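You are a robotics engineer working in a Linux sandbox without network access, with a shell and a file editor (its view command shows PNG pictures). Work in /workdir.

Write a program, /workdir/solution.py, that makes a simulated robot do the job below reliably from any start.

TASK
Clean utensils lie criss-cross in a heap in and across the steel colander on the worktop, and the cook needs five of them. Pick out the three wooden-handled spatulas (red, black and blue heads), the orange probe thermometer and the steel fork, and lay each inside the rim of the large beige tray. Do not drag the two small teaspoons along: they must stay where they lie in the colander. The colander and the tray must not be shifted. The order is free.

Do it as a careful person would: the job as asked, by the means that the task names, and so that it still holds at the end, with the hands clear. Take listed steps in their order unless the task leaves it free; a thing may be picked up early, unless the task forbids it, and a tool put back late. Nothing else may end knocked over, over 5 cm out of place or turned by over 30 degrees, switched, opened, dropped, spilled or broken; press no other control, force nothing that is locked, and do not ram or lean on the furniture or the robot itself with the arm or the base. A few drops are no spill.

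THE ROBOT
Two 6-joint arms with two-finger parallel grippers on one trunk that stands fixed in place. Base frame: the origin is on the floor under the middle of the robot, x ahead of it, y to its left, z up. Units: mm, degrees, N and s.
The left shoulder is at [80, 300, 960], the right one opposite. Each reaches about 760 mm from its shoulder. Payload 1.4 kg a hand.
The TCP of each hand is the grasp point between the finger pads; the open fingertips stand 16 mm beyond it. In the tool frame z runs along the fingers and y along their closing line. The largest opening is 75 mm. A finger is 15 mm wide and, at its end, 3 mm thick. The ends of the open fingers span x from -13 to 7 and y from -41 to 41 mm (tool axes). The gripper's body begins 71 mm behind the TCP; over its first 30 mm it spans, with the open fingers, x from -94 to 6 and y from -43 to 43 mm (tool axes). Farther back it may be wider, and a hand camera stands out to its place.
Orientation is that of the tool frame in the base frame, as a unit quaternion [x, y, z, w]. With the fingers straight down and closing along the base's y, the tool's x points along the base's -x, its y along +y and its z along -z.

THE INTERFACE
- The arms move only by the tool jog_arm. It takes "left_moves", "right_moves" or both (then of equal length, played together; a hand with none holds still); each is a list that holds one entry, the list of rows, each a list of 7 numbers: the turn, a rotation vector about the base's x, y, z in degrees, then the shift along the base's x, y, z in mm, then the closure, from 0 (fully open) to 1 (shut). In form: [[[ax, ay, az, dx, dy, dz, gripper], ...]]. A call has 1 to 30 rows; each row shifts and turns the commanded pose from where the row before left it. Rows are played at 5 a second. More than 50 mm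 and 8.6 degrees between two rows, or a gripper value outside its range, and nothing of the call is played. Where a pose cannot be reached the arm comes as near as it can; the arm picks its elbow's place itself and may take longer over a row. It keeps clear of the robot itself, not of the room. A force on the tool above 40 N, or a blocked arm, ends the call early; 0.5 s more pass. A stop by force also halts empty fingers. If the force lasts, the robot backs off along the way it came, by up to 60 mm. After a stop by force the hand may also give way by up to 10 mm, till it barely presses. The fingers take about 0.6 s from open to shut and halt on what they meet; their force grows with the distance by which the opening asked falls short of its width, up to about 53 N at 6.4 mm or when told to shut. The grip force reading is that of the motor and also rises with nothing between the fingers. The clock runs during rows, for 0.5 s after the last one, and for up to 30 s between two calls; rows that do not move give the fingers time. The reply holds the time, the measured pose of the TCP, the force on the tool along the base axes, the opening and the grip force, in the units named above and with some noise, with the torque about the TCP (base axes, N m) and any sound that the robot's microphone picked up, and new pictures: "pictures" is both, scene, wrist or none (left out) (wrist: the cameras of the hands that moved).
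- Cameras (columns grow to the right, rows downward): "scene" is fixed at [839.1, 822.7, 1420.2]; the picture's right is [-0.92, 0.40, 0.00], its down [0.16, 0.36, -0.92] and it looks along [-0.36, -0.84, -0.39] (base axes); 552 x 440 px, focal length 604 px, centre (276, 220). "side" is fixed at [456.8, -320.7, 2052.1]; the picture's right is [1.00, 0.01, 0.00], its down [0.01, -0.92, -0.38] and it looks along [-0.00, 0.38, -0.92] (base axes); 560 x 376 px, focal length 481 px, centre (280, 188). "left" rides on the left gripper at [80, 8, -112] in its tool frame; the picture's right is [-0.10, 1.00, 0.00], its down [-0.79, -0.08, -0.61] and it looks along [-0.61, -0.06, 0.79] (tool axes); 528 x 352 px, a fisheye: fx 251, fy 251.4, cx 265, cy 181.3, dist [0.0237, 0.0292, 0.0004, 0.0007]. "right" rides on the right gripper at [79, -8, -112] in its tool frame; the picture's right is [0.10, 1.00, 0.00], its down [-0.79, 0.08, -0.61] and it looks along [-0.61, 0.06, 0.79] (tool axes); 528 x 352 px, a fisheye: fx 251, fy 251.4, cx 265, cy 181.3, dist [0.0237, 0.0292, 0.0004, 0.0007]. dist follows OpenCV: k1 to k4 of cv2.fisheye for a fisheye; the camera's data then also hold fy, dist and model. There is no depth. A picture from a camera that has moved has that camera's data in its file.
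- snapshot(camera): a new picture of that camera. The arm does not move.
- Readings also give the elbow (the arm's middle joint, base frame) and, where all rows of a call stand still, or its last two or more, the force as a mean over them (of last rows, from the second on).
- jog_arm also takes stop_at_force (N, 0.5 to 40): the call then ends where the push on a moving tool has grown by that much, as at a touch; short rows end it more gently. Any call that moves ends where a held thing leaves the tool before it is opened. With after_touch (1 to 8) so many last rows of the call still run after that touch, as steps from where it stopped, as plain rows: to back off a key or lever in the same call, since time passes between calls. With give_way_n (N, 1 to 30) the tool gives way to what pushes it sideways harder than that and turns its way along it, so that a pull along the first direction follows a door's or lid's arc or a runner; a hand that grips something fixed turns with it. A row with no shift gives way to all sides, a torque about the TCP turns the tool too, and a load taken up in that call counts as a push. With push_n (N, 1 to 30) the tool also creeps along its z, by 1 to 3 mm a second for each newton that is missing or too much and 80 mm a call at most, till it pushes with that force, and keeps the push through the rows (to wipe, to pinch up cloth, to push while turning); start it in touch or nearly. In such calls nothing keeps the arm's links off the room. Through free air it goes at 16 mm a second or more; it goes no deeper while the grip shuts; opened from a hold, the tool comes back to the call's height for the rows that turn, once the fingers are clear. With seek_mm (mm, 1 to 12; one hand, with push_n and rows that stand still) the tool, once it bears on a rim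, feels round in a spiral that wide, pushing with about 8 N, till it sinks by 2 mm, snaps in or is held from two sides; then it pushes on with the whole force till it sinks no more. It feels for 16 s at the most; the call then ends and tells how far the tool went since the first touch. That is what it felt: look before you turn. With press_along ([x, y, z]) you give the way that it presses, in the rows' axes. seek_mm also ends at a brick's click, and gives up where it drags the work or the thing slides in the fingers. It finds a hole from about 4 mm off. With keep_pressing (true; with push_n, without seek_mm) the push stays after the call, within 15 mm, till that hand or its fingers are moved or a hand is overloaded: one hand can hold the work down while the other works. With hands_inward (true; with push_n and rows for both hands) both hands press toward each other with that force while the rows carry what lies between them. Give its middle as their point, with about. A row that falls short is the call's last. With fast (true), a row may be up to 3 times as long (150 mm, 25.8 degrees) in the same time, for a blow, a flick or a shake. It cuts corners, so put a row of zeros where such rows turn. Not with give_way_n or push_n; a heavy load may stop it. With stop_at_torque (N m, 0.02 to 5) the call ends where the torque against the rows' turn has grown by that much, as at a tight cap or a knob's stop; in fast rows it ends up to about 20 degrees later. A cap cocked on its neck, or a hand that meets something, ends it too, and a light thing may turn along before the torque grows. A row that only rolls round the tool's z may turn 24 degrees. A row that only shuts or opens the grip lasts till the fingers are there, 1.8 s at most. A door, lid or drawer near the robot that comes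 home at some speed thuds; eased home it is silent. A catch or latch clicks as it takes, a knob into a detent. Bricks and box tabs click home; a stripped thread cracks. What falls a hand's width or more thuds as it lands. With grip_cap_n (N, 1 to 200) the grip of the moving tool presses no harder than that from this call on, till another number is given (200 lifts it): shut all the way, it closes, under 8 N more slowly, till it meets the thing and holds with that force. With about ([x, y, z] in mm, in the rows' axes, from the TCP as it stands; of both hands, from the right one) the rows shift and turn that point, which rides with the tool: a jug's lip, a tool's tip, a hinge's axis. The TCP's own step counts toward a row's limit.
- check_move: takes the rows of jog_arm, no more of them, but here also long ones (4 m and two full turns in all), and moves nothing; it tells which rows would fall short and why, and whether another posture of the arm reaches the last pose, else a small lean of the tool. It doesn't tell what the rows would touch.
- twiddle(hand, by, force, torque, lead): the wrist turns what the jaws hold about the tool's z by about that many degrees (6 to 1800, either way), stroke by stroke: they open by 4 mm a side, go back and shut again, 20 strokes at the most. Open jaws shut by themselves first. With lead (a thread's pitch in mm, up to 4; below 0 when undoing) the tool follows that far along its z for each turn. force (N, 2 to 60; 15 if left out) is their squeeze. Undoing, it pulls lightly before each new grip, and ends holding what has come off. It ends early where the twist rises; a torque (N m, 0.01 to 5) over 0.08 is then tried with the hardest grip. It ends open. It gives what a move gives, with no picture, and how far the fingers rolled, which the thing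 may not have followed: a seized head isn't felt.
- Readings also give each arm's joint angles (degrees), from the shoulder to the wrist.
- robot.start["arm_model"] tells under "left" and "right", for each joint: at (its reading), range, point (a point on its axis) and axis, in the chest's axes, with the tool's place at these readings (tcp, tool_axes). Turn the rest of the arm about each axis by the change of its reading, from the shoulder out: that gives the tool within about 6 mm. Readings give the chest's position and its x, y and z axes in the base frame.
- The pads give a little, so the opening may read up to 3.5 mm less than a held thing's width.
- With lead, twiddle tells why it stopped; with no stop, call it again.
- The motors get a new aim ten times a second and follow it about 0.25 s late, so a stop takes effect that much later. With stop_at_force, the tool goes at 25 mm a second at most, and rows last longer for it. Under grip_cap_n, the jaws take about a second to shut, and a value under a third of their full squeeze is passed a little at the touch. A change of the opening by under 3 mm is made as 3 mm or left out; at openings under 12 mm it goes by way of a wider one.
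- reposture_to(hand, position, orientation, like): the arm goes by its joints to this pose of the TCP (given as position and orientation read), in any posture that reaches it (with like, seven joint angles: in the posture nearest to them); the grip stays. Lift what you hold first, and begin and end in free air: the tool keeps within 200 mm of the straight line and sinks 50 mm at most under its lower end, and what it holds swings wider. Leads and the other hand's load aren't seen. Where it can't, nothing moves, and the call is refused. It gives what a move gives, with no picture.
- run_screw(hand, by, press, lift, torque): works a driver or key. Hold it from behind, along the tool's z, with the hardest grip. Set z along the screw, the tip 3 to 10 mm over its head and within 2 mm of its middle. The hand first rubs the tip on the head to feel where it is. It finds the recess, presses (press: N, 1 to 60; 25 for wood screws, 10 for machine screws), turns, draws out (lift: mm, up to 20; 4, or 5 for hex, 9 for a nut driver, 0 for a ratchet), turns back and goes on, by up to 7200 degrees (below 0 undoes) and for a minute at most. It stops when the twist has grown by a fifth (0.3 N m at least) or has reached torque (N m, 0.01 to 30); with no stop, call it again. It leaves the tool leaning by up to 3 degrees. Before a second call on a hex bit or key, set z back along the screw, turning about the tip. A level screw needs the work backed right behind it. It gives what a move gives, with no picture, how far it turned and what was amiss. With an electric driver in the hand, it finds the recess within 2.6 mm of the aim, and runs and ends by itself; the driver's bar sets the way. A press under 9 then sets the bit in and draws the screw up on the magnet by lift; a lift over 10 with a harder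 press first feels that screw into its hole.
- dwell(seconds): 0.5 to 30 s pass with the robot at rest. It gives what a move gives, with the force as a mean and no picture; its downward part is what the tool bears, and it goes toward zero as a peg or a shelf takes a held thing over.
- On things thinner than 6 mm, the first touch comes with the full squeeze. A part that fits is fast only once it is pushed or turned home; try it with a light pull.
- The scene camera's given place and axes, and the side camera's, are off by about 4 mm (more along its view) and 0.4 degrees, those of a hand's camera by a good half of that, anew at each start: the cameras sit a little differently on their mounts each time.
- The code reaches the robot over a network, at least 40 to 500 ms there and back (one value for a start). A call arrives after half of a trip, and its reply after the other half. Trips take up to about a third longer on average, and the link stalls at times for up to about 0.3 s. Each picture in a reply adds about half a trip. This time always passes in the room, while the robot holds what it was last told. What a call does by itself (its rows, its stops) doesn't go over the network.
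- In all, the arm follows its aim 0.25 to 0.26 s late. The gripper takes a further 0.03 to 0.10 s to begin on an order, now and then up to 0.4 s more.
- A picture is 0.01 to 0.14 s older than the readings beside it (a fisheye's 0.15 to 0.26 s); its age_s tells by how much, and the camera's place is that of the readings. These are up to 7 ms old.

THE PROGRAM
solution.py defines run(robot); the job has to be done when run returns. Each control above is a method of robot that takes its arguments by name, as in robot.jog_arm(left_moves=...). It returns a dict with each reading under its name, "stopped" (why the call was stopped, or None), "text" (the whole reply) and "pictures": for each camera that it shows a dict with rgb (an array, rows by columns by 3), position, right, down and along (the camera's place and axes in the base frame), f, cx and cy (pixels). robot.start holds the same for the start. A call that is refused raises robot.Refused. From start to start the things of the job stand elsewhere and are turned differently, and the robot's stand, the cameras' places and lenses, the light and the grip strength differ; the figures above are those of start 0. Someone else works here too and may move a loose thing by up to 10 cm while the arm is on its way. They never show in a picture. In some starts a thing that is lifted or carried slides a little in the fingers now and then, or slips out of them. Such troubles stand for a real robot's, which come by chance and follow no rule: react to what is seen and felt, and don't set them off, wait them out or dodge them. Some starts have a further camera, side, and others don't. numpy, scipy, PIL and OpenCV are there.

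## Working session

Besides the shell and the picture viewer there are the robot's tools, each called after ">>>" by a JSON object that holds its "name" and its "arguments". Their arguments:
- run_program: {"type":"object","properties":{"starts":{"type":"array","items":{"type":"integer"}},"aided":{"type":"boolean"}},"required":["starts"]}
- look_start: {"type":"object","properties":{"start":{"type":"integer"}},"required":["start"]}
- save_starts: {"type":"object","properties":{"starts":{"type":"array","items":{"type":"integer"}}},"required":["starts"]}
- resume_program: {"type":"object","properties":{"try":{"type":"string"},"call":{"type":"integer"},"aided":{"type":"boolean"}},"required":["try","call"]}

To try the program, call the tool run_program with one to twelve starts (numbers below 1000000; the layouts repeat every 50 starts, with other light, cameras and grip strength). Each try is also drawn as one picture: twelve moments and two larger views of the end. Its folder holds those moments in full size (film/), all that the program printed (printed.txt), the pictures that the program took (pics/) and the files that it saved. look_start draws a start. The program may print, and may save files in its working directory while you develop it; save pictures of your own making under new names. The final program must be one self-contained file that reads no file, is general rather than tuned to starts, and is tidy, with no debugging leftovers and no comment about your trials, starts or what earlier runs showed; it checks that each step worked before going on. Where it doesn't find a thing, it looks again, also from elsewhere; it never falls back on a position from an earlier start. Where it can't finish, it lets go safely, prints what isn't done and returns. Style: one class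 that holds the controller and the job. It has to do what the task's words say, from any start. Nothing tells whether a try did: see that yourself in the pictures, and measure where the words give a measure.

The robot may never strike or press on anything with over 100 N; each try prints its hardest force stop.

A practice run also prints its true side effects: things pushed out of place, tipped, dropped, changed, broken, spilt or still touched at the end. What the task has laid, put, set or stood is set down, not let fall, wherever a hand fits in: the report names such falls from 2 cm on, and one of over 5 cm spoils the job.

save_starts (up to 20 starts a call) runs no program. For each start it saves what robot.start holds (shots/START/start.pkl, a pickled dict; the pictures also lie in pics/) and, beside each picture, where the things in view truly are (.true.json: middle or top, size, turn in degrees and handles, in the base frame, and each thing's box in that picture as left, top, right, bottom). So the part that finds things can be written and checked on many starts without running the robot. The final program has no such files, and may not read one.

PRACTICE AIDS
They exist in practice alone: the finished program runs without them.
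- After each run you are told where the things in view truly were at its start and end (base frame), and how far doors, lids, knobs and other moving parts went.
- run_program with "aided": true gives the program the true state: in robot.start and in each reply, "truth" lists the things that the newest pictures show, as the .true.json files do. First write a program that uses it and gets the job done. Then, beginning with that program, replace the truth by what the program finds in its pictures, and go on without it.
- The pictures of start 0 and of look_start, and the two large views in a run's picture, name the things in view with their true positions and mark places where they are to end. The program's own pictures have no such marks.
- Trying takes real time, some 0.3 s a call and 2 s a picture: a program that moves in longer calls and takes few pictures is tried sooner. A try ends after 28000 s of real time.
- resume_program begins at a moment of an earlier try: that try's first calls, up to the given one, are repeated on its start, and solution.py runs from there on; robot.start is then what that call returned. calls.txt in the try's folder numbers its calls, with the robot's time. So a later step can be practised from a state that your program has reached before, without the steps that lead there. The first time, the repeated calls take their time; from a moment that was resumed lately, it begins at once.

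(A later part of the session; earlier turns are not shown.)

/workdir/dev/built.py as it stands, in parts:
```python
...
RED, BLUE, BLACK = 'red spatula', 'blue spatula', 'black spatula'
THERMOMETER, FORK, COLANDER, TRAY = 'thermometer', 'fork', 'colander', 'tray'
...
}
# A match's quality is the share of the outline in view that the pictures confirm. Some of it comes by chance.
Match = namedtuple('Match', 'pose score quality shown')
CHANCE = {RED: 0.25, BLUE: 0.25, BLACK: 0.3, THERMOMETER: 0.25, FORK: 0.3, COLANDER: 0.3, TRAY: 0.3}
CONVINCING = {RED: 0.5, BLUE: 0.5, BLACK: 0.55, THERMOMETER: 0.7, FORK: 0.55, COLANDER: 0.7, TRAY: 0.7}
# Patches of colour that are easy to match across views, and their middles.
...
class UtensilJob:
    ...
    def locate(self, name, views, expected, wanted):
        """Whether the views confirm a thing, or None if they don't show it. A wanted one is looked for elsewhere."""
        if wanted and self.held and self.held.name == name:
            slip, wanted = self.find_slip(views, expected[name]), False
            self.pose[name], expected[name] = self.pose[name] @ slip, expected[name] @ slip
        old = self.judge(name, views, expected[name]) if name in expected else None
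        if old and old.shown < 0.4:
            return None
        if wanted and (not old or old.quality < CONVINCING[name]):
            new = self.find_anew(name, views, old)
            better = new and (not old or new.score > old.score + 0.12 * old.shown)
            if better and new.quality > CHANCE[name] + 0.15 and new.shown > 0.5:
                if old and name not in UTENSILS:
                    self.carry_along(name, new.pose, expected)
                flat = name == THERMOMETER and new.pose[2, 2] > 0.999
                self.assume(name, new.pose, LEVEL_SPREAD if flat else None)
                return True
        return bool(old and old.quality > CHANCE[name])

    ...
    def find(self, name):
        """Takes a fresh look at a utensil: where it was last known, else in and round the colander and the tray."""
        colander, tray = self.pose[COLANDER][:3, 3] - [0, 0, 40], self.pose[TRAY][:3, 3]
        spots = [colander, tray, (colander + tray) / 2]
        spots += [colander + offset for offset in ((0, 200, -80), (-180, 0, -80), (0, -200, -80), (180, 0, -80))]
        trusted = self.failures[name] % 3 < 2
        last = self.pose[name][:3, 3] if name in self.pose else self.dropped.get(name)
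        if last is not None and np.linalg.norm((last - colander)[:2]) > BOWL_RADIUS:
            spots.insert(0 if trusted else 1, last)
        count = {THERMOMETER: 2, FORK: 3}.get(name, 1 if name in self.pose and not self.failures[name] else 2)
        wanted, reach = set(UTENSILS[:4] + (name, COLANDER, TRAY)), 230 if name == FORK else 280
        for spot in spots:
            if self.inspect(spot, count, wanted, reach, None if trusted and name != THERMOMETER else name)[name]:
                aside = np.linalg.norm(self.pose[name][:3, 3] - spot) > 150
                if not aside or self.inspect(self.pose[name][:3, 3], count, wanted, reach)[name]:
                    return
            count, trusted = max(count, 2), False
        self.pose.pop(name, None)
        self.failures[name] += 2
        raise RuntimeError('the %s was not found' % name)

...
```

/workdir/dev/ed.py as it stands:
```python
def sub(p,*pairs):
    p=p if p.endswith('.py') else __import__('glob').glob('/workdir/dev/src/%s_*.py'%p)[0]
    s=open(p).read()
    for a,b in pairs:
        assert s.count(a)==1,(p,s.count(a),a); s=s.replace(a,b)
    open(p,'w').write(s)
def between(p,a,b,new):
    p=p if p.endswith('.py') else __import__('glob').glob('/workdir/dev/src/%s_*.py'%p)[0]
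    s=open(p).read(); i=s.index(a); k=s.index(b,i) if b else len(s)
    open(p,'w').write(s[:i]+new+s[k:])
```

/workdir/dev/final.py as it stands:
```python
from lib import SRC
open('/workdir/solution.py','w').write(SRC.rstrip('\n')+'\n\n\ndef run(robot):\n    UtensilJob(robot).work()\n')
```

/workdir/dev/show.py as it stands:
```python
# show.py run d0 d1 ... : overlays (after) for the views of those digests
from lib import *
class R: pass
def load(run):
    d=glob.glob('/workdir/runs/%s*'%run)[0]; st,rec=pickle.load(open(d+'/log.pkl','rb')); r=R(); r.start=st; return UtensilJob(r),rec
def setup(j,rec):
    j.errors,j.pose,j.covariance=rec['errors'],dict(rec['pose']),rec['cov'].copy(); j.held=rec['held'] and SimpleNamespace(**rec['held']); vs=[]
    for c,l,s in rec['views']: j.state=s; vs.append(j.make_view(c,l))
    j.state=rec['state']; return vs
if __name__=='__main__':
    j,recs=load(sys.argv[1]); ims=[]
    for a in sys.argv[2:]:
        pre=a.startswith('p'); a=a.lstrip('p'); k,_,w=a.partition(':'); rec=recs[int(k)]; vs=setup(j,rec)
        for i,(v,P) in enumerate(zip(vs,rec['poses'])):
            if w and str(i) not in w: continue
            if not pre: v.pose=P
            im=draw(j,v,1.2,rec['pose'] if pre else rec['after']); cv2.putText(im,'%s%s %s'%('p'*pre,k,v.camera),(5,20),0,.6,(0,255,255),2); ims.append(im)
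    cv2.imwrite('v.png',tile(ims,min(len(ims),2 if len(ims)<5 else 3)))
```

```bash
cd /workdir/dev; cat > p9.py <<'EOF'
from ed import *
sub('f',("spots = [colander, tray, (colander + tray) / 2]","spots = [colander, colander, tray, (colander + tray) / 2]"),
("count, trusted = max(count, 2), False","count, trusted = 4 if name == FORK else 2, False"))
sub('c',("new.quality > CHANCE[name] + 0.15 and new.shown > 0.5","new.quality > ENOUGH[name] and new.shown > 0.5"))
sub('a',("""# A match's quality is the share of the outline in view that the pictures confirm. Some of it comes by chance.
""","""# A match's quality is the share of the outline in view that the pictures confirm: so much of it comes by chance,
# so much is enough for a new find, and with so much there is no need to search further.
"""),
("CONVINCING = {","ENOUGH = {RED: 0.4, BLUE: 0.4, BLACK: 0.45, THERMOMETER: 0.45, FORK: 0.5, COLANDER: 0.45, TRAY: 0.45}\nCONVINCING = {"))
EOF
python p9.py; grep -h -o "for>NEW[0-9.]*" /workdir/runs/02*/log.txt /workdir/runs/019*/log.txt | sort | uniq -c | awk '{printf "%s:%s ",$2,$1}'; echo; grep -h -o "the>NEW[0-9.]*" /workdir/runs/02*/log.txt /workdir/runs/019*/log.txt | sort | uniq -c | head -12| awk '{printf "%s:%s ",$2,$1}'; cat tmv.py
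```

```text
for>NEW0.59:1 for>NEW0.60:1 for>NEW0.61:3 for>NEW0.62:2 for>NEW0.65:3 for>NEW0.67:1 for>NEW0.68:2 for>NEW0.69:1 for>NEW0.70:2 for>NEW0.71:1 for>NEW0.72:5 for>NEW0.73:2 for>NEW0.74:3 for>NEW0.76:3 for>NEW0.78:1 for>NEW0.80:2 for>NEW0.82:3 for>NEW0.83:1 for>NEW0.85:1 for>NEW0.88:1 
the>NEW0.42:1 the>NEW0.48:1 the>NEW0.52:3 the>NEW0.66:1 the>NEW0.68:2 the>NEW0.70:1 the>NEW0.73:1 the>NEW0.74:1 the>NEW0.75:1 the>NEW0.77:2 the>NEW0.78:3 the>NEW0.79:2 # offline: does digest recover when a thing (with contents) has moved?  tmv.py what run..
from show import *
rng=np.random.default_rng(1)
what={'t':TRAY,'c':COLANDER}[sys.argv[1]]; p=float(sys.argv[2])
for run in sys.argv[3:]:
    j,recs=load(run)
    for k,rec in enumerate(recs):
        if k<2 or what not in rec['wanted'] or what not in rec['pose'] or rng.random()>p: continue
        vs=setup(j,rec); j.spot=rec['post']['spot']; a=rng.uniform(0,7); d=rng.uniform(12,100); P=j.pose[what]
        M=shift(d*np.cos(a),d*np.sin(a))@P@turn('z',rng.uniform(-15,15))@invert(P); names=[what]+[n for n in UTENSILS if n in j.pose and not(j.held and j.held.name==n) and np.linalg.norm((j.pose[n]-P)[:3,3])<150]
        for n in names: j.pose[n]=M@j.pose[n]
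        q=[]; oj=j.judge; j.judge=lambda n,v,p,oj=UtensilJob.judge: (lambda r: (q.append('%.2f/%.1f'%(r.quality,r.shown)) if n==what else 0, r)[1])(oj(j,n,v,p))
        t=time.time(); seen=j.digest(vs,rec['wanted'])
        print(run[4:],k,''.join(v.camera[0] for v in vs),'H' if j.held else '','%.0f'%d,' '.join('%s%.0f%s'%(n[:3],err(j.pose[n],rec['after'][n],n),{True:'',False:'!',None:'?'}[seen[n]]) for n in j.pose if n in rec['after'] and (n in names or err(j.pose[n],rec['after'][n],n)>3)),q,'true %.2f'%UtensilJob.judge(j,what,vs,rec['after'][what]).quality,'%.0fs'%(time.time()-t),flush=True)
```

```bash
cd /workdir/dev; awk 'length>120' src/*.py; python final.py; cd /workdir; python -m pyflakes solution.py 2>&1 | head; wc -l solution.py; grep -n -i -E "trial|start [0-9]|debug|TODO|open\(|pickle" solution.py; python - <<'EOF'
import ast,re
src=open('/workdir/solution.py').read(); t=ast.parse(src)
names=[n.name for n in ast.walk(t) if isinstance(n,(ast.FunctionDef,ast.ClassDef))]
for n in t.body:
    if isinstance(n,ast.Assign):
        for x in ast.walk(n.targets[0]):
            if isinstance(x,ast.Name): names.append(x.id)
print('unused:',[n for n in names if len(re.findall(r'\b%s\b'%n,src))<2])
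EOF
sed -n 36,52p solution.py; sed -n 98,112p solution.py; tail -12 solution.py; rm -rf dev/src_028; cp -r dev/src dev/src_028
```

```text
python3.13: No module named pyflakes
1556 solution.py
unused: ['run', '__init__']
APPROACH, LIFT, HOVER = 45.0, 26.0, 35.0
MARGIN, SPARE_REACH, TIP_GAP, TIP_PRESS = 25.0, 5.0, 2.5, 5.0
# What it costs to change hands, and to do so where the other hand can't lay the utensil down either.
HANDOVER_COST, RELAY_COST = 6.0, 50.0
# How many steps the whole job may take, and after how many setbacks a utensil is given up.
ATTEMPTS, PATIENCE = 24, 9

# Spread of an arm's errors: joint zeros, sag per N m, tilt and shift of its root, shift of the tool,
# twist of the camera on its mount.
ARM_ERRORS = np.r_[0.6, 0.6, 0.6, 2.3, 2.3, 2.3, 0.04, 0.06, 0.7, 0.7, 0.015, 0.015, 7, 7, 7,
                   1.5, 1.5, 1.5, 1.3, 1.3, 1.3, 0.003, 0.003, 0.003]
FIXED_CAMERA_ERRORS = np.r_[4, 4, 4, 0.006, 0.006, 0.006]
ERRORS = {'left': ARM_ERRORS, 'right': ARM_ERRORS, 'scene': FIXED_CAMERA_ERRORS, 'side': FIXED_CAMERA_ERRORS}
VIEW_ERRORS = np.r_[0.7, 0.7, 0.7, 0.002, 0.002, 0.002]

# The things. Each is made of rounded slabs that lie along its own x axis.
Slab = namedtuple('Slab', 'kind x0 x1 half z0 z1 corner edge')
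                            + [(x, y, 0, -0.03) for x in (-60, -20, 5, 27) for y in (-12, 12)]
                            + [(x, y, 0, -0.03) for x in (62, 88) for y in (-19, 19)])),
    TRAY: ('busy', np.array([(x, y, 0, -0.05) for x in range(-120, 121, 60) for y in (-75, -25, 25, 75)])),
}
# A match's quality is the share of the outline in view that the pictures confirm: so much of it comes by chance,
# so much is enough for a new find, and with so much there is no need to search further.
Match = namedtuple('Match', 'pose score quality shown')
CHANCE = {RED: 0.25, BLUE: 0.25, BLACK: 0.3, THERMOMETER: 0.25, FORK: 0.3, COLANDER: 0.3, TRAY: 0.3}
ENOUGH = {RED: 0.4, BLUE: 0.4, BLACK: 0.45, THERMOMETER: 0.45, FORK: 0.5, COLANDER: 0.45, TRAY: 0.45}
CONVINCING = {RED: 0.5, BLUE: 0.5, BLACK: 0.55, THERMOMETER: 0.7, FORK: 0.55, COLANDER: 0.7, TRAY: 0.7}
# Patches of colour that are easy to match across views, and their middles.
PATCHES = {RED: ('red', np.r_[103.0, 0, 0]), BLUE: ('blue', np.r_[103.0, 0, 0]),
           THERMOMETER: ('orange', np.r_[-60.0, 0, 0])}
# Spread of the pose of a thing that has just been found, of one that lies level, and of one between the pads.
NEW_SPREAD = dict.fromkeys(UTENSILS, np.r_[15, 15, 15, 0.2, 0.15, 0.15])
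    def work(self):
        if all(self.persist(action, 3) for action in (self.raise_arms, self.survey, self.find_tray)):
            self.persist(self.step, ATTEMPTS)
        self.persist(self.withdraw, 4)
        if self.left_over():
            print('Not on the tray:', ', '.join(self.left_over()))
        else:
            print('All five utensils lie on the tray.')


def run(robot):
    UtensilJob(robot).work()
```

>>> {"name": "run_program", "arguments": {"starts": [418,426,428,429,431,434,437,441]}}

```text
start 418: the program ran to its end; ended at 520 s after 309 calls; force stops 0; side effects: none; picture: runs/028_start418/film.png
truly, at the start (base frame, mm): silicone spatula middle [568.0, 159.0, 1085.0], turned 40.0 degrees; serving tray middle [455.0, -188.0, 924.0], turned 0.0 degrees; turner middle [573.0, 157.0, 1072.0], turned 130.0 degrees; dough scraper middle [569.0, 155.0, 1063.0], turned 80.0 degrees; probe thermometer middle [572.0, 161.0, 1048.0], turned 40.0 degrees; fork middle [550.0, 173.0, 996.0], turned 142.0 degrees; dishwasher program dial middle [323.0, -425.0, 777.0], turned to 0.0 degrees (shut 0.0, open 240.0); thermometer button middle [500.0, 101.0, 1059.0], slid to -0.0 (shut 0.0, open 4.0); dishwasher power button middle [332.0, -366.0, 771.0], slid to -0.0 (shut 0.0, open 2.0); washing machine program dial middle [381.0, 152.0, 776.0], turned to -0.0 degrees (shut 0.0, open 315.0); colander middle [570.0, 160.0, 988.0], turned 0.0 degrees; washing machine soap drawer middle [472.0, 330.0, 770.0], slid to 0.0 (shut 0.0, open 200.0); teaspoon middle [572.0, 161.0, 953.0], turned 20.0 degrees; granite board middle [610.0, 228.0, 918.0], turned 0.0 degrees; dishwasher start button middle [332.0, -704.0, 771.0],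 slid to -0.0 (shut 0.0, open 2.0); teaspoon middle [660.0, 160.0, 930.0], turned 110.0 degrees
truly, at the end (base frame, mm): silicone spatula middle [455.0, -188.0, 919.0], turned 4.0 degrees; serving tray middle [455.0, -187.0, 924.0], turned 0.0 degrees; turner middle [458.0, -112.0, 919.0], turned 180.0 degrees; dough scraper middle [456.0, -268.0, 919.0], turned 0.0 degrees; probe thermometer middle [425.0, -236.0, 923.0], turned 0.0 degrees; fork middle [412.0, -164.0, 916.0], turned 178.0 degrees; thermometer button middle [331.0, -236.0, 935.0], slid to -0.0 (shut 0.0, open 4.0)
truly, parts that move: dishwasher program dial turns from 0 (shut) to 240 (open) degrees: 0 at the start, 0 to 0 on the way, 0 at the end; thermometer button slides from 0 (shut) to 4 (open) mm: -0 at the start, -0 to -0 on the way, -0 at the end; dishwasher power button slides from 0 (shut) to 2 (open) mm: -0 at the start, -0 to -0 on the way, -0 at the end; washing machine program dial turns from 0 (shut) to 315 (open) degrees: -0 at the start, -0 to -0 on the way, -0 at the end; washing machine soap drawer slides from 0 (shut) to 200 (open) mm: 0 at the start, 0 to 0 on the way, 0 at the end; dishwasher start button slides from 0 (shut) to 2 (open) mm: -0 at the start, -0 to -0 on the way, -0 at the end; kitchen spray trigger turns from 0 (shut) to 22 (open) degrees: -0 at the start, -0 to -0 on the way, -0 at the end; washing machine start button slides from 0 (shut) to 2 (open) mm: -0 at the start, -0 to -0 on the way, -0 at the end
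All five utensils lie on the tray.

start 426: the program ran to its end; ended at 734 s after 374 calls; force stops 0; side effects: none; picture: runs/028_start426/film.png
truly, at the start (base frame, mm): silicone spatula middle [575.0, 159.0, 1085.0], turned 40.0 degrees; serving tray middle [455.0, -188.0, 924.0], turned 0.0 degrees; turner middle [580.0, 157.0, 1072.0], turned 130.0 degrees; dough scraper middle [576.0, 155.0, 1063.0], turned 80.0 degrees; probe thermometer middle [579.0, 161.0, 1048.0], turned 40.0 degrees; fork middle [557.0, 173.0, 996.0], turned 142.0 degrees; dishwasher program dial middle [323.0, -425.0, 777.0], turned to 0.0 degrees (shut 0.0, open 240.0); dishwasher power button middle [332.0, -366.0, 771.0], slid to -0.0 (shut 0.0, open 2.0); dishwasher start button middle [332.0, -704.0, 771.0], slid to -0.0 (shut 0.0, open 2.0); washing machine soap drawer middle [472.0, 330.0, 770.0], slid to 0.0 (shut 0.0, open 200.0); coffee capsule middle [624.0, -450.0, 929.0], turned 0.0 degrees; coffee capsule middle [624.0, -496.0, 929.0], turned 0.0 degrees; coffee capsule middle [624.0, -404.0, 929.0], turned 0.0 degrees; washing machine program dial middle [381.0, 152.0, 776.0], turned to -0.0 degrees (shut 0.0, open 315.0)
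truly, at the end (base frame, mm): silicone spatula middle [457.0, -269.0, 919.0], turned 1.0 degrees; serving tray middle [456.0, -189.0, 924.0], turned 0.0 degrees; turner middle [455.0, -115.0, 919.0], turned -180.0 degrees; dough scraper middle [457.0, -190.0, 919.0], turned 0.0 degrees; probe thermometer middle [430.0, -226.0, 923.0], turned 3.0 degrees; fork middle [412.0, -162.0, 916.0], turned 179.0 degrees; thermometer button middle [336.0, -231.0, 935.0], slid to -0.0 (shut 0.0, open 4.0)
truly, parts that move: dishwasher program dial turns from 0 (shut) to 240 (open) degrees: 0 at the start, 0 to 0 on the way, 0 at the end; dishwasher power button slides from 0 (shut) to 2 (open) mm: -0 at the start, -0 to -0 on the way, -0 at the end; dishwasher start button slides from 0 (shut) to 2 (open) mm: -0 at the start, -0 to -0 on the way, -0 at the end; washing machine soap drawer slides from 0 (shut) to 200 (open) mm: 0 at the start, 0 to 0 on the way, 0 at the end; washing machine program dial turns from 0 (shut) to 315 (open) degrees: -0 at the start, -0 to -0 on the way, -0 at the end; thermometer button slides from 0 (shut) to 4 (open) mm: -0 at the start, -0 to -0 on the way, -0 at the end; kitchen spray trigger turns from 0 (shut) to 22 (open) degrees: -0 at the start, -0 to -0 on the way, -0 at the end
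All five utensils lie on the tray.

start 428: the program ran to its end; ended at 724 s after 343 calls; force stops 0; side effects: none; picture: runs/028_start428/film.png
truly, at the start (base frame, mm): silicone spatula middle [593.0, 209.0, 1085.0], turned 40.0 degrees; serving tray middle [605.0, -138.0, 924.0], turned 0.0 degrees; turner middle [598.0, 207.0, 1072.0], turned 130.0 degrees; dough scraper middle [594.0, 205.0, 1063.0], turned 80.0 degrees; probe thermometer middle [597.0, 211.0, 1048.0], turned 40.0 degrees; fork middle [575.0, 223.0, 996.0], turned 142.0 degrees; dishwasher power button middle [482.0, -316.0, 771.0], slid to -0.0 (shut 0.0, open 2.0); dishwasher program dial middle [473.0, -375.0, 777.0], turned to 0.0 degrees (shut 0.0, open 240.0); washing machine program dial middle [531.0, 202.0, 776.0], turned to -0.0 degrees (shut 0.0, open 315.0); colander middle [595.0, 210.0, 988.0], turned 0.0 degrees; thermometer button middle [525.0, 151.0, 1059.0], slid to -0.0 (shut 0.0, open 4.0); teaspoon middle [597.0, 211.0, 953.0], turned 20.0 degrees; granite board middle [635.0, 278.0, 918.0], turned 0.0 degrees; washing machine soap drawer middle [622.0, 380.0, 770.0], slid to 0.0 (shut 0.0, open 200.0); washing machine start button middle [539.0, -56.0, 760.0], slid to -0.0 (shut 0.0, open 2.0); washing machine power button middle [539.0, 49.0, 760.0], slid to -0.0 (shut 0.0, open 2.0)
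truly, at the end (base frame, mm): silicone spatula middle [606.0, -219.0, 919.0], turned 0.0 degrees; serving tray middle [605.0, -138.0, 924.0], turned 0.0 degrees; turner middle [602.0, -61.0, 919.0], turned -180.0 degrees; dough scraper middle [608.0, -138.0, 919.0], turned 0.0 degrees; probe thermometer middle [581.0, -175.0, 923.0], turned 2.0 degrees; fork middle [563.0, -107.0, 916.0], turned 1.0 degrees
truly, parts that move: dishwasher power button slides from 0 (shut) to 2 (open) mm: -0 at the start, -0 to -0 on the way, -0 at the end; dishwasher program dial turns from 0 (shut) to 240 (open) degrees: 0 at the start, 0 to 0 on the way, 0 at the end; washing machine program dial turns from 0 (shut) to 315 (open) degrees: -0 at the start, -0 to -0 on the way, -0 at the end; thermometer button slides from 0 (shut) to 4 (open) mm: -0 at the start, -0 to -0 on the way, -0 at the end; washing machine soap drawer slides from 0 (shut) to 200 (open) mm: 0 at the start, 0 to 0 on the way, 0 at the end; washing machine start button slides from 0 (shut) to 2 (open) mm: -0 at the start, -0 to -0 on the way, -0 at the end; washing machine power button slides from 0 (shut) to 2 (open) mm: -0 at the start, -0 to -0 on the way, -0 at the end; dishwasher start button slides from 0 (shut) to 2 (open) mm: -0 at the start, -0 to -0 on the way, -0 at the end
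All five utensils lie on the tray.

start 429: the program ran to its end; ended at 657 s after 355 calls; force stops 0; side effects: none; picture: runs/028_start429/film.png
truly, at the start (base frame, mm): silicone spatula middle [568.0, 146.0, 1085.0], turned 40.0 degrees; serving tray middle [505.0, -238.0, 924.0], turned 0.0 degrees; turner middle [573.0, 144.0, 1072.0], turned 130.0 degrees; dough scraper middle [569.0, 142.0, 1063.0], turned 80.0 degrees; probe thermometer middle [572.0, 148.0, 1048.0], turned 40.0 degrees; fork middle [550.0, 160.0, 996.0], turned 142.0 degrees; dishwasher program dial middle [373.0, -475.0, 777.0], turned to 0.0 degrees (shut 0.0, open 240.0); thermometer button middle [500.0, 88.0, 1059.0], slid to -0.0 (shut 0.0, open 4.0); dishwasher power button middle [382.0, -416.0, 771.0], slid to -0.0 (shut 0.0, open 2.0); colander middle [570.0, 147.0, 988.0], turned 0.0 degrees; teaspoon middle [572.0, 148.0, 953.0], turned 20.0 degrees; granite board middle [610.0, 215.0, 918.0], turned 0.0 degrees; washing machine soap drawer middle [522.0, 280.0, 770.0], slid to 0.0 (shut 0.0, open 200.0); washing machine program dial middle [431.0, 102.0, 776.0], turned to -0.0 degrees (shut 0.0, open 315.0); teaspoon middle [660.0, 147.0, 930.0], turned 110.0 degrees; dishwasher start button middle [382.0, -754.0, 771.0], slid to -0.0 (shut 0.0, open 2.0)
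truly, at the end (base frame, mm): silicone spatula middle [504.0, -316.0, 919.0], turned 1.0 degrees; serving tray middle [505.0, -238.0, 924.0], turned 0.0 degrees; turner middle [504.0, -239.0, 919.0], turned 1.0 degrees; dough scraper middle [503.0, -166.0, 919.0], turned 0.0 degrees; probe thermometer middle [505.0, -283.0, 923.0], turned -2.0 degrees; fork middle [463.0, -140.0, 916.0], turned 178.0 degrees; thermometer button middle [411.0, -281.0, 935.0], slid to -0.0 (shut 0.0, open 4.0)
truly, parts that move: dishwasher program dial turns from 0 (shut) to 240 (open) degrees: 0 at the start, 0 to 0 on the way, 0 at the end; thermometer button slides from 0 (shut) to 4 (open) mm: -0 at the start, -0 to -0 on the way, -0 at the end; dishwasher power button slides from 0 (shut) to 2 (open) mm: -0 at the start, -0 to -0 on the way, -0 at the end; washing machine soap drawer slides from 0 (shut) to 200 (open) mm: 0 at the start, 0 to 0 on the way, 0 at the end; washing machine program dial turns from 0 (shut) to 315 (open) degrees: -0 at the start, -0 to -0 on the way, -0 at the end; dishwasher start button slides from 0 (shut) to 2 (open) mm: -0 at the start, -0 to -0 on the way, -0 at the end
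All five utensils lie on the tray.

start 431: the program ran to its end; ended at 651 s after 322 calls; force stops 0; side effects: none; picture: runs/028_start431/film.png
truly, at the start (base frame, mm): silicone spatula middle [527.0, 159.0, 1085.0], turned 40.0 degrees; serving tray middle [505.0, -188.0, 924.0], turned 0.0 degrees; turner middle [532.0, 157.0, 1072.0], turned 130.0 degrees; dough scraper middle [528.0, 155.0, 1063.0], turned 80.0 degrees; probe thermometer middle [531.0, 161.0, 1048.0], turned 40.0 degrees; fork middle [509.0, 173.0, 996.0], turned 142.0 degrees; thermometer button middle [459.0, 101.0, 1059.0], slid to -0.0 (shut 0.0, open 4.0); colander middle [529.0, 160.0, 988.0], turned 0.0 degrees; teaspoon middle [531.0, 161.0, 953.0], turned 20.0 degrees; dishwasher program dial middle [373.0, -425.0, 777.0], turned to 0.0 degrees (shut 0.0, open 240.0); granite board middle [569.0, 228.0, 918.0], turned 0.0 degrees; dishwasher power button middle [382.0, -366.0, 771.0], slid to -0.0 (shut 0.0, open 2.0); washing machine program dial middle [431.0, 152.0, 776.0], turned to -0.0 degrees (shut 0.0, open 315.0); washing machine soap drawer middle [522.0, 330.0, 770.0], slid to 0.0 (shut 0.0, open 200.0); teaspoon middle [619.0, 160.0, 930.0], turned 110.0 degrees; dishwasher start button middle [382.0, -704.0, 771.0], slid to -0.0 (shut 0.0, open 2.0)
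truly, at the end (base frame, mm): silicone spatula middle [504.0, -270.0, 919.0], turned 0.0 degrees; serving tray middle [505.0, -188.0, 924.0], turned 0.0 degrees; turner middle [504.0, -114.0, 919.0], turned 179.0 degrees; dough scraper middle [506.0, -189.0, 919.0], turned 0.0 degrees; probe thermometer middle [477.0, -229.0, 923.0], turned 0.0 degrees; fork middle [462.0, -165.0, 916.0], turned 178.0 degrees; thermometer button middle [383.0, -229.0, 935.0], slid to -0.0 (shut 0.0, open 4.0)
truly, parts that move: thermometer button slides from 0 (shut) to 4 (open) mm: -0 at the start, -0 to -0 on the way, -0 at the end; dishwasher program dial turns from 0 (shut) to 240 (open) degrees: 0 at the start, 0 to 0 on the way, 0 at the end; dishwasher power button slides from 0 (shut) to 2 (open) mm: -0 at the start, -0 to -0 on the way, -0 at the end; washing machine program dial turns from 0 (shut) to 315 (open) degrees: -0 at the start, -0 to -0 on the way, -0 at the end; washing machine soap drawer slides from 0 (shut) to 200 (open) mm: 0 at the start, 0 to 0 on the way, 0 at the end; dishwasher start button slides from 0 (shut) to 2 (open) mm: -0 at the start, -0 to -0 on the way, -0 at the end; washing machine start button slides from 0 (shut) to 2 (open) mm: -0 at the start, -0 to -0 on the way, -0 at the end; washing machine power button slides from 0 (shut) to 2 (open) mm: -0 at the start, -0 to -0 on the way, -0 at the end
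All five utensils lie on the tray.

start 434: the program ran to its end; ended at 525 s after 312 calls; force stops 0; side effects: none; picture: runs/028_start434/film.png
truly, at the start (base frame, mm): silicone spatula middle [616.0, 260.0, 1085.0], turned 40.0 degrees; serving tray middle [505.0, -88.0, 924.0], turned 0.0 degrees; turner middle [621.0, 257.0, 1072.0], turned 130.0 degrees; dough scraper middle [617.0, 255.0, 1063.0], turned 80.0 degrees; probe thermometer middle [620.0, 261.0, 1048.0], turned 40.0 degrees; fork middle [598.0, 273.0, 996.0], turned 142.0 degrees; dishwasher program dial middle [373.0, -325.0, 777.0], turned to 0.0 degrees (shut 0.0, open 240.0); dishwasher power button middle [382.0, -266.0, 771.0], slid to -0.0 (shut 0.0, open 2.0); washing machine program dial middle [431.0, 252.0, 776.0], turned to -0.0 degrees (shut 0.0, open 315.0); washing machine power button middle [439.0, 99.0, 760.0], slid to -0.0 (shut 0.0, open 2.0); washing machine soap drawer middle [522.0, 430.0, 770.0], slid to 0.0 (shut 0.0, open 200.0); thermometer button middle [548.0, 201.0, 1059.0], slid to -0.0 (shut 0.0, open 4.0); colander middle [618.0, 260.0, 988.0], turned 0.0 degrees; dishwasher start button middle [382.0, -604.0, 771.0], slid to -0.0 (shut 0.0, open 2.0); teaspoon middle [620.0, 261.0, 953.0], turned 20.0 degrees; washing machine start button middle [439.0, -6.0, 760.0], slid to -0.0 (shut 0.0, open 2.0)
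truly, at the end (base frame, mm): silicone spatula middle [504.0, -86.0, 919.0], turned 0.0 degrees; serving tray middle [505.0, -88.0, 924.0], turned 0.0 degrees; turner middle [504.0, -164.0, 919.0], turned -179.0 degrees; dough scraper middle [503.0, -9.0, 919.0], turned 0.0 degrees; probe thermometer middle [488.0, -51.0, 923.0], turned 0.0 degrees; fork middle [462.0, -117.0, 916.0], turned 179.0 degrees
truly, parts that move: dishwasher program dial turns from 0 (shut) to 240 (open) degrees: 0 at the start, 0 to 0 on the way, 0 at the end; dishwasher power button slides from 0 (shut) to 2 (open) mm: -0 at the start, -0 to -0 on the way, -0 at the end; washing machine program dial turns from 0 (shut) to 315 (open) degrees: -0 at the start, -0 to -0 on the way, -0 at the end; washing machine power button slides from 0 (shut) to 2 (open) mm: -0 at the start, -0 to -0 on the way, -0 at the end; washing machine soap drawer slides from 0 (shut) to 200 (open) mm: 0 at the start, 0 to 0 on the way, 0 at the end; thermometer button slides from 0 (shut) to 4 (open) mm: -0 at the start, -0 to -0 on the way, -0 at the end; dishwasher start button slides from 0 (shut) to 2 (open) mm: -0 at the start, -0 to -0 on the way, -0 at the end; washing machine start button slides from 0 (shut) to 2 (open) mm: -0 at the start, -0 to -0 on the way, -0 at the end
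All five utensils lie on the tray.

start 437: the program ran to its end; ended at 573 s after 325 calls; force stops 0; side effects: none; picture: runs/028_start437/film.png
truly, at the start (base frame, mm): silicone spatula middle [568.0, 138.0, 1085.0], turned 40.0 degrees; serving tray middle [505.0, -138.0, 924.0], turned 0.0 degrees; turner middle [573.0, 135.0, 1072.0], turned 130.0 degrees; dough scraper middle [569.0, 133.0, 1063.0], turned 80.0 degrees; probe thermometer middle [572.0, 139.0, 1048.0], turned 40.0 degrees; fork middle [550.0, 151.0, 996.0], turned 142.0 degrees; dishwasher program dial middle [373.0, -375.0, 777.0], turned to 0.0 degrees (shut 0.0, open 240.0); dishwasher power button middle [382.0, -316.0, 771.0], slid to -0.0 (shut 0.0, open 2.0); washing machine program dial middle [431.0, 202.0, 776.0], turned to -0.0 degrees (shut 0.0, open 315.0); washing machine soap drawer middle [522.0, 380.0, 770.0], slid to 0.0 (shut 0.0, open 200.0); washing machine power button middle [439.0, 49.0, 760.0], slid to -0.0 (shut 0.0, open 2.0); dishwasher start button middle [382.0, -654.0, 771.0], slid to -0.0 (shut 0.0, open 2.0); granite board middle [610.0, 206.0, 918.0], turned 0.0 degrees; colander middle [570.0, 138.0, 988.0], turned 0.0 degrees; teaspoon middle [572.0, 139.0, 953.0], turned 20.0 degrees; thermometer button middle [500.0, 79.0, 1059.0], slid to -0.0 (shut 0.0, open 4.0)
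truly, at the end (base frame, mm): silicone spatula middle [505.0, -220.0, 919.0], turned 0.0 degrees; serving tray middle [505.0, -138.0, 924.0], turned 0.0 degrees; turner middle [504.0, -63.0, 919.0], turned 180.0 degrees; dough scraper middle [506.0, -138.0, 919.0], turned 0.0 degrees; probe thermometer middle [490.0, -181.0, 923.0], turned -1.0 degrees; fork middle [464.0, -110.0, 916.0], turned -180.0 degrees; thermometer button middle [396.0, -179.0, 935.0], slid to -0.0 (shut 0.0, open 4.0)
truly, parts that move: dishwasher program dial turns from 0 (shut) to 240 (open) degrees: 0 at the start, 0 to 0 on the way, 0 at the end; dishwasher power button slides from 0 (shut) to 2 (open) mm: -0 at the start, -0 to -0 on the way, -0 at the end; washing machine program dial turns from 0 (shut) to 315 (open) degrees: -0 at the start, -0 to -0 on the way, -0 at the end; washing machine soap drawer slides from 0 (shut) to 200 (open) mm: 0 at the start, 0 to 0 on the way, 0 at the end; washing machine power button slides from 0 (shut) to 2 (open) mm: -0 at the start, -0 to -0 on the way, -0 at the end; dishwasher start button slides from 0 (shut) to 2 (open) mm: -0 at the start, -0 to -0 on the way, -0 at the end; thermometer button slides from 0 (shut) to 4 (open) mm: -0 at the start, -0 to -0 on the way, -0 at the end; washing machine start button slides from 0 (shut) to 2 (open) mm: -0 at the start, -0 to -0 on the way, -0 at the end
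All five utensils lie on the tray.

start 441: the program ran to its end; ended at 693 s after 361 calls; force stops 0; side effects: none; picture: runs/028_start441/film.png
truly, at the start (base frame, mm): silicone spatula middle [526.0, 159.0, 1085.0], turned 40.0 degrees; serving tray middle [505.0, -188.0, 924.0], turned 0.0 degrees; turner middle [531.0, 157.0, 1072.0], turned 130.0 degrees; dough scraper middle [527.0, 155.0, 1063.0], turned 80.0 degrees; probe thermometer middle [530.0, 161.0, 1048.0], turned 40.0 degrees; fork middle [508.0, 173.0, 996.0], turned 142.0 degrees; thermometer button middle [458.0, 101.0, 1059.0], slid to -0.0 (shut 0.0, open 4.0); colander middle [528.0, 160.0, 988.0], turned 0.0 degrees; dishwasher program dial middle [373.0, -425.0, 777.0], turned to 0.0 degrees (shut 0.0, open 240.0); teaspoon middle [530.0, 161.0, 953.0], turned 20.0 degrees; granite board middle [568.0, 228.0, 918.0], turned 0.0 degrees; dishwasher power button middle [382.0, -366.0, 771.0], slid to -0.0 (shut 0.0, open 2.0); washing machine program dial middle [431.0, 152.0, 776.0], turned to -0.0 degrees (shut 0.0, open 315.0); washing machine soap drawer middle [522.0, 330.0, 770.0], slid to 0.0 (shut 0.0, open 200.0); teaspoon middle [618.0, 160.0, 930.0], turned 110.0 degrees; dishwasher start button middle [382.0, -704.0, 771.0], slid to -0.0 (shut 0.0, open 2.0)
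truly, at the end (base frame, mm): silicone spatula middle [505.0, -269.0, 919.0], turned -1.0 degrees; serving tray middle [505.0, -188.0, 924.0], turned 0.0 degrees; turner middle [503.0, -113.0, 919.0], turned -179.0 degrees; dough scraper middle [505.0, -203.0, 919.0], turned 7.0 degrees; probe thermometer middle [545.0, -149.0, 923.0], turned 15.0 degrees; fork middle [463.0, -242.0, 916.0], turned 0.0 degrees; thermometer button middle [454.0, -173.0, 935.0], slid to -0.0 (shut 0.0, open 4.0)
truly, parts that move: thermometer button slides from 0 (shut) to 4 (open) mm: -0 at the start, -0 to -0 on the way, -0 at the end; dishwasher program dial turns from 0 (shut) to 240 (open) degrees: 0 at the start, 0 to 0 on the way, 0 at the end; dishwasher power button slides from 0 (shut) to 2 (open) mm: -0 at the start, -0 to -0 on the way, -0 at the end; washing machine program dial turns from 0 (shut) to 315 (open) degrees: -0 at the start, -0 to -0 on the way, -0 at the end; washing machine soap drawer slides from 0 (shut) to 200 (open) mm: 0 at the start, 0 to 0 on the way, 0 at the end; dishwasher start button slides from 0 (shut) to 2 (open) mm: -0 at the start, -0 to -0 on the way, -0 at the end; washing machine start button slides from 0 (shut) to 2 (open) mm: -0 at the start, -0 to -0 on the way, -0 at the end; washing machine power button slides from 0 (shut) to 2 (open) mm: -0 at the start, -0 to -0 on the way, -0 at the end
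All five utensils lie on the tray.
```

```bash
cd /workdir; md5sum solution.py runs/028_start4*/solution.py | cut -c1-70; for d in runs/028_start4*; do echo $d $(cat $d/printed.txt); done; ls runs/028_start441/pics | tail -6; ls runs/028_start429/pics | tail -6
```

```text
ef6fb2c89d87c667e1267d1d9bbe04be  solution.py
ef6fb2c89d87c667e1267d1d9bbe04be  runs/028_start418/solution.py
ef6fb2c89d87c667e1267d1d9bbe04be  runs/028_start426/solution.py
ef6fb2c89d87c667e1267d1d9bbe04be  runs/028_start428/solution.py
ef6fb2c89d87c667e1267d1d9bbe04be  runs/028_start429/solution.py
ef6fb2c89d87c667e1267d1d9bbe04be  runs/028_start431/solution.py
ef6fb2c89d87c667e1267d1d9bbe04be  runs/028_start434/solution.py
ef6fb2c89d87c667e1267d1d9bbe04be  runs/028_start437/solution.py
ef6fb2c89d87c667e1267d1d9bbe04be  runs/028_start441/solution.py
runs/028_start418 All five utensils lie on the tray.
runs/028_start426 All five utensils lie on the tray.
runs/028_start428 All five utensils lie on the tray.
runs/028_start429 All five utensils lie on the tray.
runs/028_start431 All five utensils lie on the tray.
runs/028_start434 All five utensils lie on the tray.
runs/028_start437 All five utensils lie on the tray.
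runs/028_start441 All five utensils lie on the tray.
386_right.json
386_right.png
388_scene.json
388_scene.png
389_side.json
389_side.png
378_right.json
378_right.png
380_scene.json
380_scene.png
381_side.json
381_side.png
```

View /workdir/runs/028_start441/film.png

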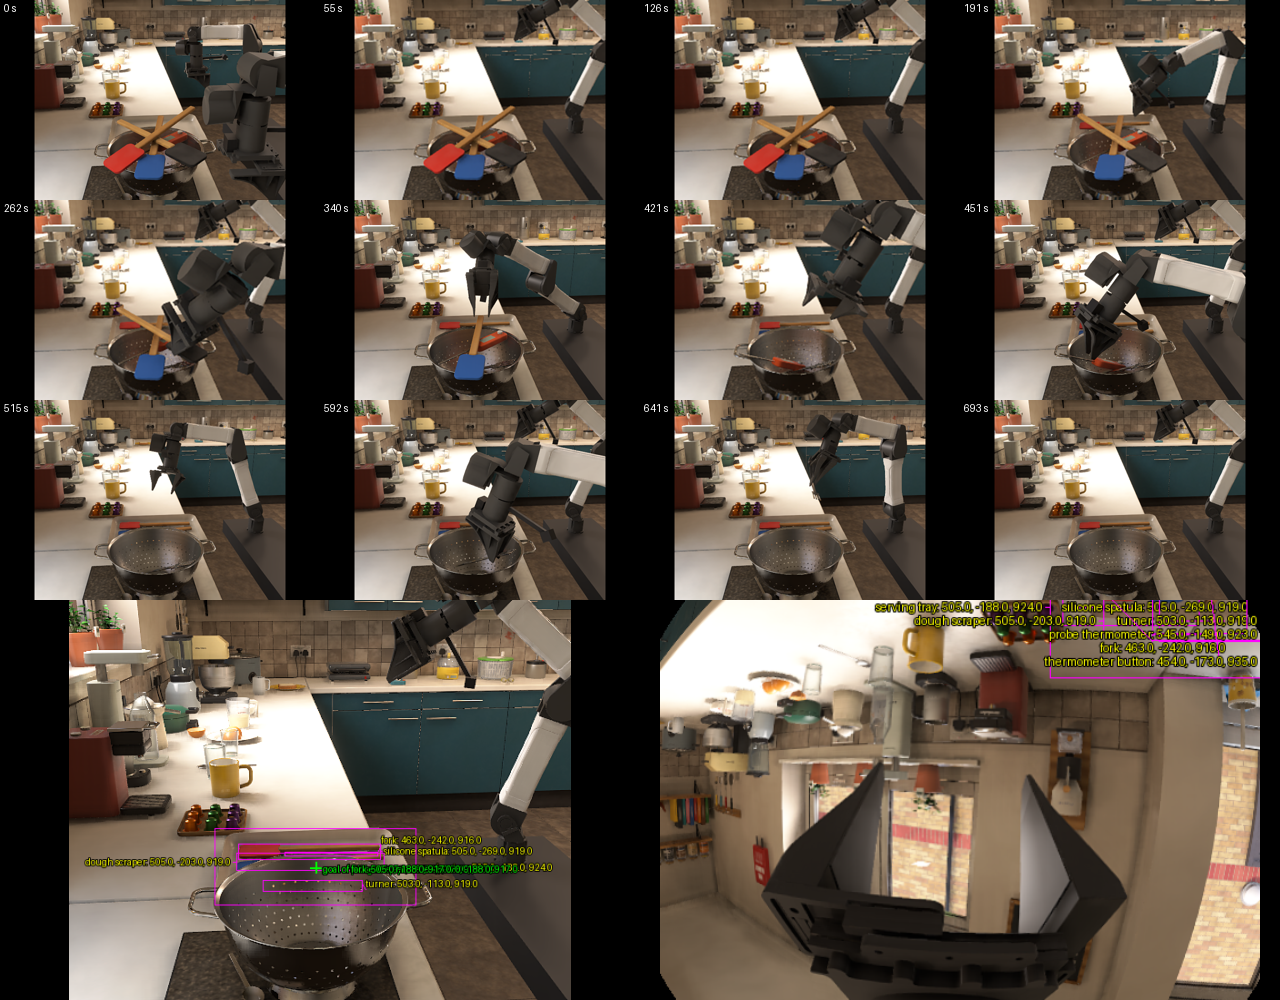

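```bash
cd /workdir/dev; cat > ends.py <<'EOF'
import sys,glob,cv2,numpy as np
ims=[]
for d in sorted(glob.glob('/workdir/runs/%s_start*'%sys.argv[1])):
    f=sorted(glob.glob(d+'/pics/*_right.png')+glob.glob(d+'/pics/*_left.png'),key=lambda p:int(p.split('/')[-1].split('_')[0]))[-2]
    im=cv2.resize(cv2.imread(f),(528,352)); cv2.putText(im,d.split('start')[-1],(5,340),0,.8,(0,255,255),2); ims.append(im)
ims+=[ims[0]*0]*(-len(ims)%3)
cv2.imwrite('v.png',np.vstack([np.hstack(ims[i:i+3]) for i in range(0,len(ims),3)]))
EOF
python ends.py 028
python - <<'EOF'
import glob,cv2,numpy as np
fs=sorted(glob.glob('/workdir/runs/028_start441/pics/*_side.png'),key=lambda p:int(p.split('/')[-1].split('_')[0]))
print(len(fs),[f.split('/')[-1][:3] for f in fs])
ims=[]
for f in fs[16:32]:
    im=cv2.resize(cv2.imread(f),(476,320)); cv2.putText(im,f.split('/')[-1][:3],(5,20),0,.7,(0,255,255),2); ims.append(im)
ims+=[ims[0]*0]*(-len(ims)%4)
cv2.imwrite('v2.png',np.vstack([np.hstack(ims[i:i+4]) for i in range(0,len(ims),4)]))
EOF
```

```text
39 ['000', '006', '040', '049', '060', '066', '082', '088', '108', '117', '125', '131', '145', '150', '165', '174', '185', '191', '200', '205', '210', '227', '239', '247', '253', '263', '270', '289', '307', '314', '320', '330', '335', '342', '348', '361', '366', '380', '389']
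```

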